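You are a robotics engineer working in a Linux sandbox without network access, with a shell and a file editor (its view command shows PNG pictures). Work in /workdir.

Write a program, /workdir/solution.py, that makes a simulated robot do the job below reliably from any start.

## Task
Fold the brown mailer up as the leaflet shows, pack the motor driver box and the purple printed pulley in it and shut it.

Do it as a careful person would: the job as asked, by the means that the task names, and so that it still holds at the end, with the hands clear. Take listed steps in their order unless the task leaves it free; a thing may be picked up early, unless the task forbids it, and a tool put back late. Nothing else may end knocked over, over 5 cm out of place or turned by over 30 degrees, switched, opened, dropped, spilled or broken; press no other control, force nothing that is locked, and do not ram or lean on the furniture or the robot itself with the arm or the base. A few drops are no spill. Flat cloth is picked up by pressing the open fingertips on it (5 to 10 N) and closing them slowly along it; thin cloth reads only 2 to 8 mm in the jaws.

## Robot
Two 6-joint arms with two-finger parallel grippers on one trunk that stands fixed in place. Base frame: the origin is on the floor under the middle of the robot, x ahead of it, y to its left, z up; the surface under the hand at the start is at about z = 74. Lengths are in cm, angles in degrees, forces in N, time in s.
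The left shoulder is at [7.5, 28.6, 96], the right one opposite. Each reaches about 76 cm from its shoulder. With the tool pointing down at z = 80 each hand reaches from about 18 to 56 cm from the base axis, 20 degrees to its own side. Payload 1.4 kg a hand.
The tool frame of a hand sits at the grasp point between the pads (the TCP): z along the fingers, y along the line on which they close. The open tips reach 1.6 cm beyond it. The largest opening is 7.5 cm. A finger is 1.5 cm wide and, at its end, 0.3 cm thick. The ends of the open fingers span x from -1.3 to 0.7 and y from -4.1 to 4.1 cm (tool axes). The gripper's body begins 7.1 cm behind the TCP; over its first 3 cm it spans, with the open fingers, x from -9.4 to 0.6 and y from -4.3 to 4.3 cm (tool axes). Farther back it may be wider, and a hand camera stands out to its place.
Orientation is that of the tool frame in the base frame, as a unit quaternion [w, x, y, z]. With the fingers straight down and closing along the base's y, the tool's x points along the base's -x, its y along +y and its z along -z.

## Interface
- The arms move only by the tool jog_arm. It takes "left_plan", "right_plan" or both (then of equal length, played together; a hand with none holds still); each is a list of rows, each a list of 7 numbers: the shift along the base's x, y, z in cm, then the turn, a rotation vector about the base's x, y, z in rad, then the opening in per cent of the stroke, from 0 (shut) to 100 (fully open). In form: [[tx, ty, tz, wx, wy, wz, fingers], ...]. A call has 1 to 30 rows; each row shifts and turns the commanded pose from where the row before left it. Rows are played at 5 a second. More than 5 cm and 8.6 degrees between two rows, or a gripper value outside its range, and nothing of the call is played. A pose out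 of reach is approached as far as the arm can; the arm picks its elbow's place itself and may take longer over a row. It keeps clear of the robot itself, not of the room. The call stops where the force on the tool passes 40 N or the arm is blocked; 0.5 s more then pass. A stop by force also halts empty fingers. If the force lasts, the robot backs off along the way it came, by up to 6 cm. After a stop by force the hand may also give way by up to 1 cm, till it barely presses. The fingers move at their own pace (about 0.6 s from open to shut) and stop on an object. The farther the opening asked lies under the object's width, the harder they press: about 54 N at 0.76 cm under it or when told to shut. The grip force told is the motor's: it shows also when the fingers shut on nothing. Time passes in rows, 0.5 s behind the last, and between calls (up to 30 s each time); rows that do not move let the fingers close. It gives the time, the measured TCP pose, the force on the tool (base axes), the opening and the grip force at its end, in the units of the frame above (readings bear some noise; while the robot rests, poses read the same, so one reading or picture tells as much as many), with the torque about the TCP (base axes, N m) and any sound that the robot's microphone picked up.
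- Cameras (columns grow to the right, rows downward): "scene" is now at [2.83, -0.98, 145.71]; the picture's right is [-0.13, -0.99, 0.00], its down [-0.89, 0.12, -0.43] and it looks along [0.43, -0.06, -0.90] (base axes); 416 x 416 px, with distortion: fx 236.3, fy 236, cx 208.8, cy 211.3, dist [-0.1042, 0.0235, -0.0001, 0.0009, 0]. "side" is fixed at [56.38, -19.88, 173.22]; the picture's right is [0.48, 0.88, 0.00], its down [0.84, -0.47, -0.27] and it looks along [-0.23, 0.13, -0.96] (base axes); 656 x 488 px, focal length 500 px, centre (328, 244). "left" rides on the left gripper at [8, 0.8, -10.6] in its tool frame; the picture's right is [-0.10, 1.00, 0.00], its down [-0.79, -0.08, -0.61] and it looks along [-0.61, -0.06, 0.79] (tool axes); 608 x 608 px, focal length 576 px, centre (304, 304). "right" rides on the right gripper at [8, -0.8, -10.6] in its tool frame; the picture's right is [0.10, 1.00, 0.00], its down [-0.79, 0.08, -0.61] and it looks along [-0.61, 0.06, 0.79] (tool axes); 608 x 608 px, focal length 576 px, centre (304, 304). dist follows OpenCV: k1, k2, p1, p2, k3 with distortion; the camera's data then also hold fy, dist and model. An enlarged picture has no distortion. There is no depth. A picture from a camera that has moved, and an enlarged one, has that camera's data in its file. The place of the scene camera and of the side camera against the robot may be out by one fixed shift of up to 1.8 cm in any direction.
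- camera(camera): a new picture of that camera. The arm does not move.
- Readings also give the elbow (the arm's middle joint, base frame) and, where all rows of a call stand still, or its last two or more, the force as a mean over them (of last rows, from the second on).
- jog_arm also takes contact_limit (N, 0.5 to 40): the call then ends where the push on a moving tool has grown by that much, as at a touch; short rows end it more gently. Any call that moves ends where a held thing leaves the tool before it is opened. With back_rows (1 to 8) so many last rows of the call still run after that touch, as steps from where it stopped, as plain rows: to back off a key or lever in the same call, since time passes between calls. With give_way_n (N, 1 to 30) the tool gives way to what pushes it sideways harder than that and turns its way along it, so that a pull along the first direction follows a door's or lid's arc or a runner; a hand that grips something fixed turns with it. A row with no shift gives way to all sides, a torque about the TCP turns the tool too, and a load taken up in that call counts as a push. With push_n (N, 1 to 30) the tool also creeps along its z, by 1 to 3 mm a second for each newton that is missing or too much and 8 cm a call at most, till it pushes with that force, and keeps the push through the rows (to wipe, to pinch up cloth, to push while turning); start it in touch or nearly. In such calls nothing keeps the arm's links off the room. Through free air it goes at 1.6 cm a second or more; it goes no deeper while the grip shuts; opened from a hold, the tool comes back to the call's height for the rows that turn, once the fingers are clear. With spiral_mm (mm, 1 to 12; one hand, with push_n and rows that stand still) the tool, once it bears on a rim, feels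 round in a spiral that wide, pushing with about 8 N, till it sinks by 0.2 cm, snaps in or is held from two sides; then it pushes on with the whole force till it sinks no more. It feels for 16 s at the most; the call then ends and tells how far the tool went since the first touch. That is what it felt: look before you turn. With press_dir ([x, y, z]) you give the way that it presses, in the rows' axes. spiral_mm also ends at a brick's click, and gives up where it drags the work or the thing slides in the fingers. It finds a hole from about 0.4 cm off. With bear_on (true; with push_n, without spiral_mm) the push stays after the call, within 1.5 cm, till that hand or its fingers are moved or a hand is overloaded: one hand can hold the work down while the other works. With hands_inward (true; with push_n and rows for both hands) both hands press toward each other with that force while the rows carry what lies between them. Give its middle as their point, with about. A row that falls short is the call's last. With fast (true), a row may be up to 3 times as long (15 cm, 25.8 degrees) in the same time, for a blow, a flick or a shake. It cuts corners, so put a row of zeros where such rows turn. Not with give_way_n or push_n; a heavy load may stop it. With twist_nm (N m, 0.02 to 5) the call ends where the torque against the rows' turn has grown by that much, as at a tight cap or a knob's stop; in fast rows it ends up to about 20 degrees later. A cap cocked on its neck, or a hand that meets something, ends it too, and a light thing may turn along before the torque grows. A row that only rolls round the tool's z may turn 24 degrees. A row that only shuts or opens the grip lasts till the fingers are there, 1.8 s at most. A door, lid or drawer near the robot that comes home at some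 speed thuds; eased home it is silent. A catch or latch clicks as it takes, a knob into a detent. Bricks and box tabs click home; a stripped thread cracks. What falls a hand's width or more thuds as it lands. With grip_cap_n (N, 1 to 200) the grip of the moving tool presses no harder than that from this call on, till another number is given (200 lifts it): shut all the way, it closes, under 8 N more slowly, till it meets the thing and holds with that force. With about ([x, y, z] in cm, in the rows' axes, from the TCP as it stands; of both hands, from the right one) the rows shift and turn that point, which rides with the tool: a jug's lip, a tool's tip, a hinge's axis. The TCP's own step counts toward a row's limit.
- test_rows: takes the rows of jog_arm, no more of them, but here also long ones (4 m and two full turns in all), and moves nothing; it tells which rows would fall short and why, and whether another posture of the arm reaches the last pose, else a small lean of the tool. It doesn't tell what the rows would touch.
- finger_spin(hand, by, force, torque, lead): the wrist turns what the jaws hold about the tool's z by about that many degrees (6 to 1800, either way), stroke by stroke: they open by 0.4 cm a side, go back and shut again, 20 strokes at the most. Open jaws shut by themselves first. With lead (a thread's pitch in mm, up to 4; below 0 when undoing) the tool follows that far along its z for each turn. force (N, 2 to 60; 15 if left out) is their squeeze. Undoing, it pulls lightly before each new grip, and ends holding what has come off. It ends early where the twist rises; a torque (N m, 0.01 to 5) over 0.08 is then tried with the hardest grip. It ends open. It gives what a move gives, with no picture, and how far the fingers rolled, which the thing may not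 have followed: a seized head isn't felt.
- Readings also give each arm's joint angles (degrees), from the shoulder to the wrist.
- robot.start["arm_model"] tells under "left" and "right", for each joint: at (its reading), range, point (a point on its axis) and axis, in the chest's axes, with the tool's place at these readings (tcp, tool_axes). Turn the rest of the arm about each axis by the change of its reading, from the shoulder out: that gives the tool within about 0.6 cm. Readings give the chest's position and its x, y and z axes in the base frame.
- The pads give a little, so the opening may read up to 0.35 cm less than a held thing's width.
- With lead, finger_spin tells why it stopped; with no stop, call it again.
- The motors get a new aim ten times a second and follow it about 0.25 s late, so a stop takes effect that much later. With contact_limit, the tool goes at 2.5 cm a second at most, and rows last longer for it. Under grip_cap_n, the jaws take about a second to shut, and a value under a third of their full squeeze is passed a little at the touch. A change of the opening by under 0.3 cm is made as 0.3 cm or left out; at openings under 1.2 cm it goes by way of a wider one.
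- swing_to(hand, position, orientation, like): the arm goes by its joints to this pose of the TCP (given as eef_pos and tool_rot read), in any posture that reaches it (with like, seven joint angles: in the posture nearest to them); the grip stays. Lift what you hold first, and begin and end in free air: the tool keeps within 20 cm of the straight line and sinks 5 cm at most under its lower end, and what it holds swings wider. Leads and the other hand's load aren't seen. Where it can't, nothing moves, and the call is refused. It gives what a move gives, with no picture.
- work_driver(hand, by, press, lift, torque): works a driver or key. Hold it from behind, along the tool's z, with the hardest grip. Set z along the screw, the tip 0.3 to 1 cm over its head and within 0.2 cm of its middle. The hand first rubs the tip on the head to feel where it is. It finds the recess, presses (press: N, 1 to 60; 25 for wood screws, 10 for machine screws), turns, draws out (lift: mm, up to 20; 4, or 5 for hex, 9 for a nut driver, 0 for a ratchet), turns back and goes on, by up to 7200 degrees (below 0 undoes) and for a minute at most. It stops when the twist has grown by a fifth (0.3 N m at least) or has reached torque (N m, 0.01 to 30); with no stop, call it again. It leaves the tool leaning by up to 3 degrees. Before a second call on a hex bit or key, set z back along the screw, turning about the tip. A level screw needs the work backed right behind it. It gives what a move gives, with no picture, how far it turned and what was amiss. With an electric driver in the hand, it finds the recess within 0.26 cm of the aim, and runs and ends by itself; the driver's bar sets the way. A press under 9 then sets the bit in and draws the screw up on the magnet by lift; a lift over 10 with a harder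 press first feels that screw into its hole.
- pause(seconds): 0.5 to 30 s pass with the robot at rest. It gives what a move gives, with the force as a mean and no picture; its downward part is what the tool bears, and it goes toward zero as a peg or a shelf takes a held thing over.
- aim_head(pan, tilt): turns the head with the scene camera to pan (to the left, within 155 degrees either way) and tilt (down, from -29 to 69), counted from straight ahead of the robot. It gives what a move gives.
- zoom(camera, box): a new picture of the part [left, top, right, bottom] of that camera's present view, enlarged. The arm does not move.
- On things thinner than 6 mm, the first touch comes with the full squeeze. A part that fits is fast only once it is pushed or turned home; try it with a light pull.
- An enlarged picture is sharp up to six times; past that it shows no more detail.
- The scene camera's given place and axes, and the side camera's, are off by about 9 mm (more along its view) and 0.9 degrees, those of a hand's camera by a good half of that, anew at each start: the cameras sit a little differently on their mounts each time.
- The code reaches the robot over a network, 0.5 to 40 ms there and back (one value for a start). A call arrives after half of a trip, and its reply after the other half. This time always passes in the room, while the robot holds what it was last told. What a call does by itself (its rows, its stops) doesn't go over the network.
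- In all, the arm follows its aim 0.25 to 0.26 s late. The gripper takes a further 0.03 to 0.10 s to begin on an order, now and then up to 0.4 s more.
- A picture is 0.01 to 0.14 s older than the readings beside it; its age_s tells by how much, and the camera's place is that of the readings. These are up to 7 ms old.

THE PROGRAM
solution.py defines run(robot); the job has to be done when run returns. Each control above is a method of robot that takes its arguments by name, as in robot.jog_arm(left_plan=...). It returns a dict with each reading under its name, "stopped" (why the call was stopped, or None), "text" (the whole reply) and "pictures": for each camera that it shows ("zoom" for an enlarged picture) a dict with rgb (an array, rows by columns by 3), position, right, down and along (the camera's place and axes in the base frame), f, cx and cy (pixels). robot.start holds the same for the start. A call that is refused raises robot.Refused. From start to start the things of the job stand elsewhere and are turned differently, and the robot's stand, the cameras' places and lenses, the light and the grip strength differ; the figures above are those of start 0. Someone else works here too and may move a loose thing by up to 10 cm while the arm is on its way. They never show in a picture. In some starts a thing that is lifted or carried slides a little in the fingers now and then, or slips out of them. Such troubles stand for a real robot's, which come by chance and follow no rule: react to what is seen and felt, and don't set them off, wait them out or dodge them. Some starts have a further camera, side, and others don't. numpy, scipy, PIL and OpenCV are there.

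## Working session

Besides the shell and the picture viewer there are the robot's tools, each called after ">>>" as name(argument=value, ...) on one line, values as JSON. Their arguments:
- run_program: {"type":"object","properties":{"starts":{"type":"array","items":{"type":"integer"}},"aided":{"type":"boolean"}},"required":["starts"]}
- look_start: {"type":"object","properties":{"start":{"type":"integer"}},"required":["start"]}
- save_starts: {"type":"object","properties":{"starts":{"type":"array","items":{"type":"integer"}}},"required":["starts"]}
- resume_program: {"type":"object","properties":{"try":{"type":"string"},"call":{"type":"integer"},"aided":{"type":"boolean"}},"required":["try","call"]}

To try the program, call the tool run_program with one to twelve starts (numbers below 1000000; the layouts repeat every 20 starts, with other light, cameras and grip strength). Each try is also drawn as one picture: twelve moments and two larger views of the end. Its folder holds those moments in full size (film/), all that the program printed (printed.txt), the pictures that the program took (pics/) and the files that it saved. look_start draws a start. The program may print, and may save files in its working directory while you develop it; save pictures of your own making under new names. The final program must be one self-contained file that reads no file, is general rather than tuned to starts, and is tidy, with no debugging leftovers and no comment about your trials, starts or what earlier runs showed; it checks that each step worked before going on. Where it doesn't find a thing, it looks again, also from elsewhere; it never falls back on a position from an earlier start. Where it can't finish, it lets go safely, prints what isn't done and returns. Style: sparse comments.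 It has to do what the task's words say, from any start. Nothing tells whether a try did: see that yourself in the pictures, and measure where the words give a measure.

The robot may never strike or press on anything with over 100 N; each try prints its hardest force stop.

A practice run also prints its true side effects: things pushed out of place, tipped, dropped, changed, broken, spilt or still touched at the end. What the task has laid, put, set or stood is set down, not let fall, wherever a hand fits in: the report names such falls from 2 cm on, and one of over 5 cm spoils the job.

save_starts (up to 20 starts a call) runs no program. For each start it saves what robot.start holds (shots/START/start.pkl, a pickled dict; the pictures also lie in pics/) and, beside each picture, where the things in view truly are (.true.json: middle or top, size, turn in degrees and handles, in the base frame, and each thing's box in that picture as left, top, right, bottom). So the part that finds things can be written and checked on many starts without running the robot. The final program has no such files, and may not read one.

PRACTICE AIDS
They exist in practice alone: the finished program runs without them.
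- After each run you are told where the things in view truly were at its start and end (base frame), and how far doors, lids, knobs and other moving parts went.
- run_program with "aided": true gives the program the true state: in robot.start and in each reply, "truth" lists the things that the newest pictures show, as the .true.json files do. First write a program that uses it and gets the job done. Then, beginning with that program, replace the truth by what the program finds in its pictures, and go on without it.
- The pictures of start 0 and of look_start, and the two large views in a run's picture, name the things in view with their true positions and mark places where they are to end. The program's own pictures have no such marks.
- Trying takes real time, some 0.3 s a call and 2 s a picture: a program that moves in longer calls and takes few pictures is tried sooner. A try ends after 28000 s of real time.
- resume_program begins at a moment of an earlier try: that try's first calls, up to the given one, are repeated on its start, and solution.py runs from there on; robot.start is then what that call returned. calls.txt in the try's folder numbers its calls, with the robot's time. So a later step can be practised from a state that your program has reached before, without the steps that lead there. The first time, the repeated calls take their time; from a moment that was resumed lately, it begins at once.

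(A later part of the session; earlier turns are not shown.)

View /workdir/v/a.png

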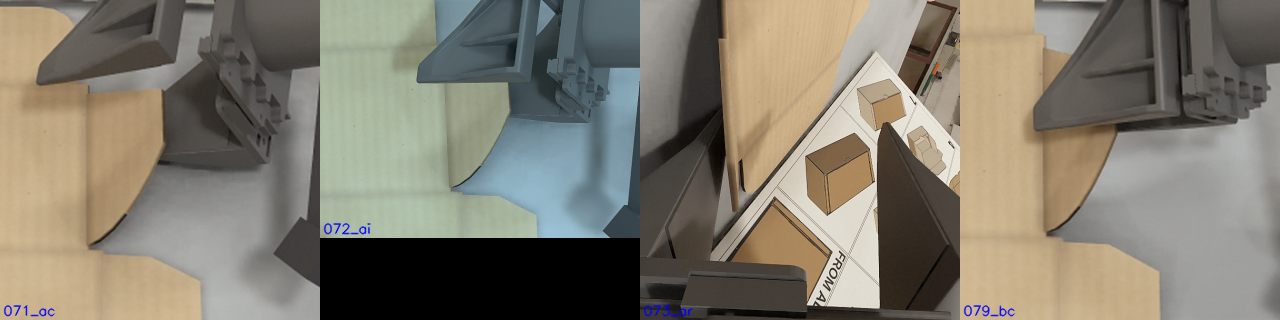

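```bash
cd /workdir; wc -l src/* dev/*.py dev/*.sh; cat src/core.py
```

```text
      0 src/__pycache__
    115 src/card.py
    235 src/core.py
    131 src/eyes.py
     63 src/job.py
    112 src/view.py
    141 dev/base.py
     22 dev/bench.py
     25 dev/cal1.py
     32 dev/cal2.py
     41 dev/cal3.py
     13 dev/draw.py
     46 dev/exp.py
     56 dev/exp_a.py
     23 dev/exp_cal.py
     98 dev/exp_old.py
     79 dev/geo.py
     18 dev/guard_exp.py
     21 dev/guardfit.py
     29 dev/guardfit2.py
     93 dev/harness.py
     42 dev/ortho.py
     13 dev/sheet.py
     12 dev/show.py
     27 dev/tips.py
     54 dev/tools.py
      3 dev/l.sh
      4 dev/last.sh
      2 dev/p.sh
   1550 total
import copy
from collections import namedtuple

import cv2
import numpy as np
from scipy.optimize import least_squares
from scipy.spatial.transform import Rotation

LEFT, RIGHT = 1, -1
NAME = {LEFT: "left", RIGHT: "right"}
X, Y, Z = np.eye(3)
MIRROR = np.diag([1.0, -1.0, 1.0])
OPEN = 7.5
TABLE = 74.0
STIFFNESS = np.array([80.0, 75, 80, 15, 11, 11])

Pose = namedtuple("Pose", "p R gap")


class Failed(Exception):
    pass


def vec(*a):
    return np.array(a, float)


def rot(axis, degrees):
    return cv2.Rodrigues(axis * np.radians(degrees))[0]


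def turn_between(a, b):
    return Rotation.from_matrix(b @ a.T).as_rotvec()


def cos(degrees):
    return np.cos(np.radians(degrees))


def sin(degrees):
    return np.sin(np.radians(degrees))


def tool(heading=0, tilt=0, pitch=0):
    """Fingers down, their slanted side toward `heading`; the wrist leans to the +y finger (tilt) and to the camera (pitch)."""
    return rot(Z, heading) @ rot(X, -tilt) @ rot(Y, -pitch) @ np.diag([-1.0, 1.0, -1.0])


def blend(a, b, t):
    R = Rotation.from_rotvec(turn_between(a.R, b.R) * t).as_matrix() @ a.R
    return Pose(a.p + (b.p - a.p) * t, R, a.gap + (b.gap - a.gap) * t)


def shifted(pose, by):
    return pose._replace(p=pose.p + by)


def carried(pose, frame):
    return Pose(frame.p + frame.R @ pose.p, frame.R @ pose.R, pose.gap)


def relative(pose, frame):
    return Pose(frame.R.T @ (pose.p - frame.p), frame.R.T @ pose.R, pose.gap)


def mirrored(pose):
    return Pose(MIRROR @ pose.p, MIRROR @ pose.R @ MIRROR, pose.gap)


def joints(side, pose):
    """The joint angles that reach a pose (as the right arm's), and how far it lies beyond the arm's length."""
    p, R, _ = mirrored(pose) if side == LEFT else pose
    w = p - R @ vec(4.42, 0, 16.63) - vec(6, -30, 96)
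    q1 = np.degrees(np.arctan2(w[1], w[0]))
    R1 = rot(Z, q1)
    z = R1.T @ R[:, 2]
    b = np.degrees(np.arctan2(z[0], z[2])) % 360
    q5 = 90 - np.degrees(np.arcsin(z[1]))
    w = R1.T @ w - vec(2 + 7.4 * sin(b), 0, 7.4 * cos(b))
    upper, fore = 26.4, np.hypot(24.5, 6)
    c = (w @ w - upper ** 2 - fore ** 2) / (2 * upper * fore)
    e = np.arccos(np.clip(c, -1, 1))
    q2 = np.degrees(np.arctan2(w[0], w[2]) - np.arctan2(fore * np.sin(e), upper + fore * np.cos(e)))
    q3 = np.degrees(e + np.arctan2(6, 24.5))
    M = (R1 @ rot(Y, b) @ rot(X, q5 - 90)).T @ R
    return vec(q1, q2, q3, b - q2 - q3, q5, np.degrees(np.arctan2(M[1, 0], M[0, 0]))), max(abs(c) - 1, 0)


def joint_room(side, pose):
    """Degrees left to the nearest joint limit at this pose; negative where it is out of reach."""
    q, beyond = joints(side, pose)
    return min((q - vec(-148, -88, 14, -88, 2, -118)).min(), (vec(173, 118, 175, 88, 178, 118) - q).min()) - 100 * beyond


def stand_room(side, pose):
    """Centimetres left between the hand and the robot's stand."""
    balls = np.array([(9, 0.8 * side, -11.4, 3.2), (0, pose.gap / 2, 1.6, 2.5), (0, -pose.gap / 2, 1.6, 2.5), (-4.4, 0, -16.6, 4)]
                     + [(x, y, z, 5.7) for x in (-6.5, -2.1) for y in (-2.8, 2.8) for z in (-7.1, -10)])
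    off = (balls[:, :3] @ pose.R.T + pose.p)[:, ::2] - (14.9, 84.8)
    return (np.linalg.norm(np.maximum(off, 0), axis=1) + np.minimum(off.max(1), 0) - balls[:, 3]).min()


def chain(q):
    """The right arm at these angles: the tool's pose, and each joint's place and axis."""
    R, p, places, axes = np.eye(3), vec(6, -30, 96), [], []
    for angle, axis, link in zip(q - vec(0, 0, 0, 0, 90, 0), (Z, Y, Y, Y, X, Z),
                                 ((2, 0, 0), (0, 0, 26.4), (-6, 0, 24.5), (0, 0, 7.4), (0, 0, 0), (4.42, 0, 16.63))):
        places.append(p)
        axes.append(R @ axis)
        R = R @ rot(axis, angle)
        p = p + R @ vec(*link)
    return Pose(p, R, 0.0), np.array(places), np.array(axes)


def weight_torques(q):
    hand, at, axes = chain(q)
    masses = vec(0, 1.3, 1.0, 0.45, 0.4, 0.7)
    centres = np.array([at[0], *(at[1:4] + at[2:5]) / 2, at[4] + hand.R @ vec(0, 0, 4), at[4] + hand.R @ vec(3, 0, 9)])
    return vec(*(np.cross(centres[j:] - at[j], -0.0981 * masses[j:, None] * Z).sum(0) @ axes[j] for j in range(6)))


def pushing(side, pose, force):
    """The aim at which the soft joints make the fingertips, standing at `pose`, push with this force."""
    hand, at, axes = chain(q := joints(side, pose)[0])
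    force = MIRROR @ force if side == LEFT else force
    torques = np.einsum("ij,ij->i", np.cross(hand.p + 1.6 * hand.R[:, 2] - at, force), axes) / 100
    bent = chain(q + np.degrees(torques / STIFFNESS))[0]
    if side == LEFT:
        hand, bent = mirrored(hand), mirrored(bent)
    return Pose(pose.p + bent.p - hand.p, bent.R @ hand.R.T @ pose.R, pose.gap)


class ArmError:
    """How a hand's true pose differs from its reading: the joints' offsets, their sag, and the world frame's own error."""

    def __init__(self, side, offsets=np.zeros(6), sag=np.zeros(6), frame=np.zeros(4)):
        self.side, self.offsets, self.sag, self.frame = side, offsets, sag, frame

    def true(self, reading, q=None, torques=None):
        q = joints(self.side, reading)[0] if q is None else q
        torques = weight_torques(q) if torques is None else torques
        plain, bent = chain(q)[0], chain(q + self.offsets + self.sag * torques)[0]
        if self.side == LEFT:
            plain, bent = mirrored(plain), mirrored(bent)
        G = rot(Z, self.frame[3])
        p = G @ (reading.p + bent.p - plain.p - 35 * X) + 35 * X + self.frame[:3]
        return Pose(p, G @ bent.R @ plain.R.T @ reading.R, reading.gap)

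    def reading(self, pose):
        guess = pose
        for _ in range(3):
            got = self.true(guess)
            guess = Pose(guess.p + pose.p - got.p, pose.R @ got.R.T @ guess.R, pose.gap)
        return guess


class Place:
    """A frame on the table: u ahead, v to the left. Poses are written for the left hand and mirrored for the right."""

    def __init__(self, x, y, yaw):
        self.origin, self.yaw, self.R = vec(x, y, TABLE), yaw, rot(Z, yaw)

    def point(self, u, v, z=0.0):
        return self.origin + self.R @ vec(u, v, z)

    def local(self, p):
        return self.R.T @ (p - self.origin)

    def pose(self, side, at, R, gap=0.0, ref=(0, 0, 1.6), force=None):
        """The pose that puts the tool's point `ref` at `at`, pushing with `force`."""
        pose = Pose(vec(*at) - R @ vec(*ref), R, gap)
        p, R, _ = mirrored(pose) if side == RIGHT else pose
        pose = Pose(self.origin + self.R @ p, self.R @ R, gap)
        return pose if force is None else pushing(side, pose, self.R @ (vec(*force) * vec(1, side, 1)))


class Arms:
    """Moves the hands in true poses; `sent` is the same aim as the motors count it."""

    def __init__(self, robot):
        self.robot, self.now = robot, robot.start
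        self.sent = {side: self.reading(side) for side in NAME}
        self.set_errors({side: ArmError(side) for side in NAME})

    def set_errors(self, errors):
        self.error = errors
        self.aim = {side: errors[side].true(self.sent[side]) for side in NAME}

    def reading(self, side):
        w, x, y, z = self.now[NAME[side] + "_tool_rot"]
        R = Rotation.from_quat([x, y, z, w]).as_matrix()
        return Pose(vec(*self.now[NAME[side] + "_eef_pos"]), R, self.now[NAME[side] + "_width"])

    def read(self, side):
        return self.error[side].true(self.reading(side))

    def lag(self, side):
        return self.read(side).p - self.aim[side].p

    def move(self, goals, step=4.0, turn=7.5, rest=0, **options):
        """Takes each hand through its poses; False if the arm stopped or fell short."""
        goals = {side: [g] if isinstance(g, Pose) else list(g) for side, g in goals.items()}
        paths = {side: [self.aim[side]] for side in goals}
        for k in range(max(map(len, goals.values()))):
            legs = {side: (paths[side][-1], g[min(k, len(g) - 1)]) for side, g in goals.items()}
            need = max(max(np.linalg.norm(b.p - a.p) / step, np.degrees(np.linalg.norm(turn_between(a.R, b.R))) / turn)
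                       for a, b in legs.values())
            n = max(1, int(np.ceil(need - 1e-6)))
            for side, (a, b) in legs.items():
                paths[side] += [blend(a, b, i / n) for i in range(1, n + 1)]
        paths = {side: path[1:] + [path[-1]] * rest for side, path in paths.items()}
        return all(self.play({side: path[i:i + 30] for side, path in paths.items()}, options)
                   for i in range(0, len(next(iter(paths.values()))), 30))

    def play(self, paths, options):
        sent = {side: [self.sent[side]] + [self.error[side].reading(p) for p in path] for side, path in paths.items()}
        plans = {NAME[side] + "_plan": [[*map(float, b.p - a.p), *map(float, turn_between(a.R, b.R)),
                                         float(np.clip(100 * b.gap / OPEN, 0, 100))] for a, b in zip(path, path[1:])]
                 for side, path in sent.items()}
        self.now = self.robot.jog_arm(**plans, **options)
        done = not self.now["stopped"] and "out of reach" not in self.now["text"]
        for side, path in paths.items():
            self.aim[side], self.sent[side] = path[-1], sent[side][-1]
            if not done:
                self.sent[side] = self.reading(side)._replace(gap=path[-1].gap)
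                self.aim[side] = self.error[side].true(self.sent[side])
        return done

    def travel(self, goals, height=12.0):
        """Up, across and down to each pose."""
        paths = {}
        for side, goal in goals.items():
            z, here = max(TABLE + height, goal.p[2]), self.aim[side]
            paths[side] = [here._replace(p=vec(*here.p[:2], max(here.p[2], z))), goal._replace(p=vec(*goal.p[:2], z)), goal]
        return self.move(paths, step=4.4)wc: src/__pycache__: Is a directory
```

```bash
cd /workdir; cat src/card.py; cat dev/tools.py; cat dev/exp.py
```

```text
from core import *

THICK = 0.28
WALL_U, SIDE_V, EAR_V, WING_V = 5.39, 9.33, 9.0, 8.2
HEIGHT, LID_U, TUCK_U, TOP_V, INNER_V, EDGE_V = 5.88, 11.28, 21.73, 15.21, 15.87, 21.38


def blank_panels():
    """name: (parent, a point of its crease, the way it extends from there, outline), all in the flat blank."""
    def both(half):
        return half + [(u, -v) for u, v in half[::-1]]

    def across(half):
        return half + [(-u, v) for u, v in half[::-1]]

    notch = [(-11.23 + 1.12 * cos(a), 1.12 * sin(a)) for a in (15, 45, 70, 90)]
    corner = [(24.9 + 2.2 * sin(a), 5.5 + 2.2 * cos(a)) for a in (0, 30, 60, 90)]
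    ear = [(5.71, 9.0), (5.71, 13.4), (6.1, 13.82), (9.47, 13.82), (10.87, 11.38), (11.05, 9.0)]
    wing = [(11.58, 8.2), (11.72, 8.97), (12.05, 9.7), (12.68, 10.62), (13.6, 11.5), (16.0, 13.1), (19.35, 13.1), (21.1, 8.2)]
    panels = {"base": (None, (WALL_U, 0), (-1, 0), both([(-WALL_U, SIDE_V), (WALL_U, SIDE_V)])),
              "front": ("base", (-WALL_U, 0), (-1, 0), both(notch + [(-11.23, EAR_V), (-WALL_U, EAR_V)])),
              "back": ("base", (WALL_U, 0), (1, 0), both([(WALL_U, EAR_V), (LID_U, EAR_V)])),
              "lid": ("back", (LID_U, 0), (1, 0), both([(LID_U, WING_V), (TUCK_U, WING_V)])),
              "tuck": ("lid", (TUCK_U, 0), (1, 0), both([(TUCK_U, 7.7)] + corner))}
    for s in NAME:
        for name, parent, v, outline in (
                ("front ear", "front", EAR_V, [(-u, v) for u, v in ear]), ("back ear", "back", EAR_V, ear),
                ("wing", "lid", WING_V, wing),
                ("outer", "base", SIDE_V, across([(WALL_U, SIDE_V), (5.53, 9.83), (5.53, TOP_V)])),
                ("top", ("outer", s), TOP_V, across([(5.09, TOP_V), (5.07, INNER_V)])),
                ("inner", ("top", s), INNER_V, across([(5.07, INNER_V), (4.76, EDGE_V), (3.95, EDGE_V), (3.7, 21.62),
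                                                       (1.95, 21.62), (1.7, EDGE_V)]))):
            panels[name, s] = (parent, (0, s * v), (0, s), [(u, s * v) for u, v in outline])
    return panels


PANELS = blank_panels()
SLOTS = [[(a * u, s * v) for u, v in ((1.67, 8.34), (3.97, 8.34), (3.97, 8.85), (1.67, 8.85))] for a in (1, -1) for s in NAME]


def inside(outline, uv):
    a = np.array(outline)
    b = np.roll(a, -1, 0)
    u, v = uv[:, :1], uv[:, 1:2]
    crossing = a[:, 0] + (v - a[:, 1]) * (b[:, 0] - a[:, 0]) / (b[:, 1] - a[:, 1] + 1e-12)
    return (((a[:, 1] > v) != (b[:, 1] > v)) & (u < crossing)).sum(1) % 2 == 1


def rim_points():
    """Points along the panels' rims: panel, place, outward normal, and the panel beyond (-1 at a cut edge)."""
    rows = []
    loops = [(i, p[3]) for i, p in enumerate(PANELS.values())] + [(0, slot) for slot in SLOTS]
    for k, (i, loop) in enumerate(loops):
        for a, b in zip(np.array(loop), np.roll(loop, -1, 0)):
            length = np.linalg.norm(b - a)
            normal = vec(b[1] - a[1], a[0] - b[0]) / length
            if inside(loop, ((a + b) / 2 + 0.02 * normal)[None])[0] != (k >= len(PANELS)):
                normal = -normal
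            n = int(np.ceil(length / 0.6))
            rows += [[i, *(a + (b - a) * (j + 0.5) / n), *normal] for j in range(n)]
    rows = np.array(rows)
    beyond = np.full(len(rows), -1)
    probe = rows[:, 1:3] + 0.03 * rows[:, 3:5]
    for i, panel in enumerate(PANELS.values()):
        beyond[inside(panel[3], probe) & (rows[:, 0] != i)] = i
    return rows[:, 0].astype(int), rows[:, 1:3], rows[:, 3:5], beyond


RIM_PANEL, RIM_AT, RIM_OUT, RIM_BEYOND = rim_points()


class Card:
    """The mailer as it stands: its place on the table and the angle of each crease."""

    def __init__(self, x, y, yaw, angles=None):
        self.place, self.angles = Place(x, y, yaw), {name: (angles or {}).get(name, 0.0) for name in PANELS}
        raised = THICK / 2 + 2 * WALL_U * max(0, -sin(self.angles["base"]))
        frames = {None: (self.place.R, self.place.origin + raised * Z)}
        for name, (parent, at, out, _) in PANELS.items():
            R, t = frames[parent]
            turn = rot(vec(out[1], -out[0], 0), self.angles[name])
            frames[name] = (R @ turn, t + R @ (vec(*at, 0) - turn @ vec(*at, 0)))
        self.R, self.t = (np.array([frames[name][k] for name in PANELS]) for k in (0, 1))

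    def changed(self, by=(0, 0, 0), angles=None):
        x, y = self.place.origin[:2]
        return Card(x + by[0], y + by[1], self.place.yaw + by[2], {**self.angles, **(angles or {})})

    def bent(self, *pairs):
        return self.changed(angles=dict(pairs))

    def frame(self, panel):
        i = list(PANELS).index(panel)
        return Pose(self.t[i], self.R[i], 0.0)

    def pose(self, panel, side, at, R, gap=0.0, ref=(0, 0, 1.6)):
        """A hand's pose on a panel, written as for the left hand on the flat blank."""
        pose = Pose(vec(*at) - R @ vec(*ref), R, gap)
        return carried(mirrored(pose) if side == RIGHT else pose, self.frame(panel))

    def points(self, panel, uvz):
        return np.einsum("nij,nj->ni", self.R[panel], uvz) + self.t[panel]

    def outlines(self):
        return [np.array(panel[3]) @ R[:, :2].T + t for panel, R, t in zip(PANELS.values(), self.R, self.t)]

    def hits(self, eye, points):
        """For each ray from the eye through a point, and each panel: how far along the ray it is met (inf if not)."""
        out = np.full((len(points), len(PANELS)), np.inf)
        for i, panel in enumerate(PANELS.values()):
            o, d = (eye - self.t[i]) @ self.R[i], (points - eye) @ self.R[i]
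            along = -o[2] / (d[:, 2] + 1e-12)
            met = inside(panel[3], o[:2] + d[:, :2] * along[:, None]) & (along > 0)
            out[met, i] = along[met]
        return out
from harness import *
from job import *
import job, geo
def true_angles():
    out={}
    for n,t in SPY[0].T.items():
        if 'now' not in t: continue
        w=n.split(); side={'left':LEFT,'right':RIGHT}.get(w[0]); r=' '.join(w[1:] if side else w)
        r={'front wall':'front','back wall':'back','tuck flap':'tuck','lid wing':'wing','outer wall':'outer','wall top':'top','inner wall':'inner'}.get(r,r)
        k=(r,side) if side else r
        if k in PANELS: out[k]=t['now']
    return out
def f1(v,n=1): return ','.join(f'{x:.{n}f}' for x in v)
class Base(job.Job):
    def true_card(s):
        a,b=s.link; t=true_place(); o=b.point(*a.local(t.origin)); return Card(o[0],o[1],t.yaw-a.yaw+b.yaw,true_angles())
    def look(s,tag='look',half=26):
        view=s.eyes.scene(s.card.place.point(3,0,3),half); s.card=s.true_card(); s.keep(view,tag)
    def keep(s,view,tag):
        os.makedirs('v',exist_ok=True); pickle.dump((view.rgb.astype(np.uint8),view.f,view.centre,view.eye,view.axes,s.true_card(),{k:tuple(s.arms.read(k)) for k in NAME}),open(f'v/{SPY[0].n:03d}_{tag}.pkl','wb'))
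    def at(s,side,at,angles,gap=0.0,ref=(0,0,1.6),force=None): return s.card.place.pose(side,at,tool(*angles),gap,ref,force)
    def report(s,name,sides,ref=None):
        a=s.arms; c=s.true_card(); R=s.card.place.R.T; out=[]
        for k in sides:
            r=a.read(k); p=r.p+r.R@(vec(*(ref or(0,0,1.6)))*vec(1,k,1)); F=R@vec(*a.now[NAME[k]+'_force'])
            out.append(f"| {NAME[k][0]} {f1(c.place.local(p))} e{f1(R@a.lag(k))} F{f1(F,0)} w{r.gap:.1f} j{joint_room(k,r):.0f} {geo.contacts(k,r,c)}")
        truth(name,' '.join(out))
        with open('rec.pkl','ab') as f: pickle.dump((SPY[0].n,name,c,{k:tuple(a.read(k)) for k in NAME}),f)
    def step(s,name,side,poses,step=1.0,turn=6,ref=None,**kw):
        goals=poses if side is None else {side:poses}
        ok=s.arms.move(goals,step=step,turn=turn,**kw); s.report(name,goals,ref); return ok
    def pic(s,name,u=0,v=0,half=18,cams=('scene',)):
        t=true_place(); snap(name,t.point(u,v,3),half,cams)
    def holding(s,side,u,v,z=0,force=None): return s.at(side,(u,v,THICK+z),(-90,0,35),OPEN,(0.6,0,1.6),force)
    def hold(s,side,u,v,force=16):
        assert s.arms.travel({side:s.holding(side,u,v,2)})
        s.arms.move({side:[s.holding(side,u,v,0),s.holding(side,u,v,0,(0,0,-force))]},step=1.0)
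    def release(s,*sides):
        here={k:s.arms.read(k)._replace(gap=s.arms.aim[k].gap) for k in sides}
        s.arms.move({k:[p,shifted(p,4*Z)] for k,p in here.items()},step=1.5)
    def tip(s,side,ref=(0,0,1.6)):
        p=s.arms.read(side); return s.card.place.local(p.p+p.R@(vec(*ref)*vec(1,side,1)))*vec(1,side,1)
    def pry(s,side,edge,out,height,angles,gap=6.0,push=13):
        ref=(0.6*np.sign(angles[2]),np.sign(angles[1])*gap/2,1.6); out=vec(*out,0); edge=vec(*edge,0); a=s.arms
        def P(d,z,f=0,fz=0): return s.at(side,edge+d*out+z*Z,angles,gap,ref,-f*out-fz*Z)
        assert a.travel({side:P(1.5,2)})
        s.step('push',side,[P(1.3,0,0,3),P(0,0,push,3)],step=.6,ref=ref)
        z0=s.tip(side,ref)[2]; z=1.4
        for _ in range(6):
            a.move({side:P(0,z,push)},step=.4); h=s.tip(side,ref)[2]-z0
            if h>height-.2: break
            z+=np.clip(.6*(height-h),.3,.8)
        s.report('up',[side],ref)
        a.move({side:P(1.3,h)},step=.8); truth('free')
from tools import *
class Job(Base):
    def wing(s):
        s.look(); side=RIGHT
        s.hold(-side,16.5,5,24); s.look()
        s.pry(side,(17.7,13.1),(0,1),2.8,(0,15,0))
        s.release(-side); s.look()
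    def back(s):
        side=RIGHT; a=s.arms; s.hold(-side,-1.5,2); s.look(); ref=(0.6,3.75,1.6); W=('wing',side)
        P=lambda v,z,f=None:s.at(side,(16.6,v,z),(0,62,10),OPEN,ref,f)
        a.travel({side:P(14.7,2)})
        s.step('push',side,[P(14.4,0.1,(0,0,-2)),P(11.5,.1,(0,-1,-1)),P(8.7,.3)],ref=ref,step=.8)
        def F(th,e,phi,gap,v=8.0): return s.card.bent(('back',th),('lid',0),(W,e)).pose(W,side,(17.2,v,-THICK/2),tool(0,90,-phi),gap,(0,gap/2,1.6))
        s.step('t65',side,[F(5,28,-10,OPEN),F(15,28,-5,5),F(30,24,5,3),F(45,20,18,3),F(65,16,30,2.5,8.3)],step=1.5)
        s.step('pinch',side,[F(65,16,30,0,8.3)],rest=4)
        t=s.tip(side); th=np.degrees(np.arctan2(t[2],t[0]-WALL_U)); log('th',th)
        s.grasp=relative(a.read(side),s.card.bent(('back',th),('lid',0),(W,16)).frame(W))._replace(gap=0)
        s.release(-side); s.park(-side); s.report('alone',[side])
    def G(s,place,back,e,base=0,dz=0): W=('wing',RIGHT); return shifted(carried(s.grasp,Card(*place,{'back':back,W:e,'base':base}).frame(W)),dz*Z)
    def over(s,P0):
        s.step('t145',RIGHT,[s.G(P0,t,e,0,-.4) for t,e in((80,10),(95,0),(105,-3),(120,-8),(132,-12),(147,-17))],step=1.5)
        s.step('t72',RIGHT,[s.G(P0,t,e) for t,e in((132,-12),(120,-8),(105,-3),(90,3),(72,8))],step=1.5)
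    def back2(s):
        P0=(35,4,10); s.step('carry',RIGHT,[s.G(P0,65,16)],step=1.5,turn=4); s.over(P0)
    def front(s):
        a=s.arms; P1=(33.5,-3,-37)
        s.step('carry',RIGHT,[s.G(P1,70,10)],step=1.5,turn=4); s.look()
        s.step('tilt',RIGHT,[s.G(P1,60,15,18)],step=1.5,turn=4); s.pic('tilt',0,0,24)
        def L(base,front,gap=0,out=0,dz=0):
            p=Card(*P1,{'base':base,'front':front}).pose('front',LEFT,(-8.6,6,0),rot(Y,-90)@tool(-90,0,30),gap); return shifted(p,-out*p.R[:,2]+dz*Z)
        p=L(18,25,OPEN); log(a.travel({LEFT:L(18,45,OPEN,4)},16))
        s.step('in',LEFT,[L(18,30,OPEN,2),p],step=1.5)
        s.step('pinch',LEFT,[L(18,25)],rest=4); s.pic('pinch',0,0,24)
        def both(name,states): s.step(name,None,{LEFT:[L(b,f) for b,f,k in states],RIGHT:[s.G(P1,k,12,b) for b,f,k in states]},step=1.5,turn=5)
        both('t60',[(9,42,58),(0,60,55)])
        both('t100',[(0,80,52),(0,100,50)])
        both('t143',[(-12,115,48),(-25,130,44),(-38,146,42)]); s.pic('over',0,0,24)
        both('t75',[(-25,130,44),(-12,110,48),(0,90,55),(0,75,60)])
        s.step('open',LEFT,[L(0,75,4)],rest=3); s.step('out',LEFT,[L(0,75,4,6)],step=2); s.park(LEFT)
    def back3(s):
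        P0=(35,4,10); a=s.arms; s.step('carry',RIGHT,[s.G(P0,65,16)],step=1.5,turn=4); s.over(P0)
        s.step('carry',RIGHT,[s.G((36,5,0),72,8)],step=1.5,turn=4)
        p=a.aim[RIGHT]._replace(gap=4); s.step('open',RIGHT,[p],rest=3)
        s.step('out',RIGHT,[shifted(p,-8*Y+2*Z)],step=2)
        s.park(); s.look(); s.pic('end',4,0,24)
STAGES=['calibrate','wing','back','back2','front','back3']
```

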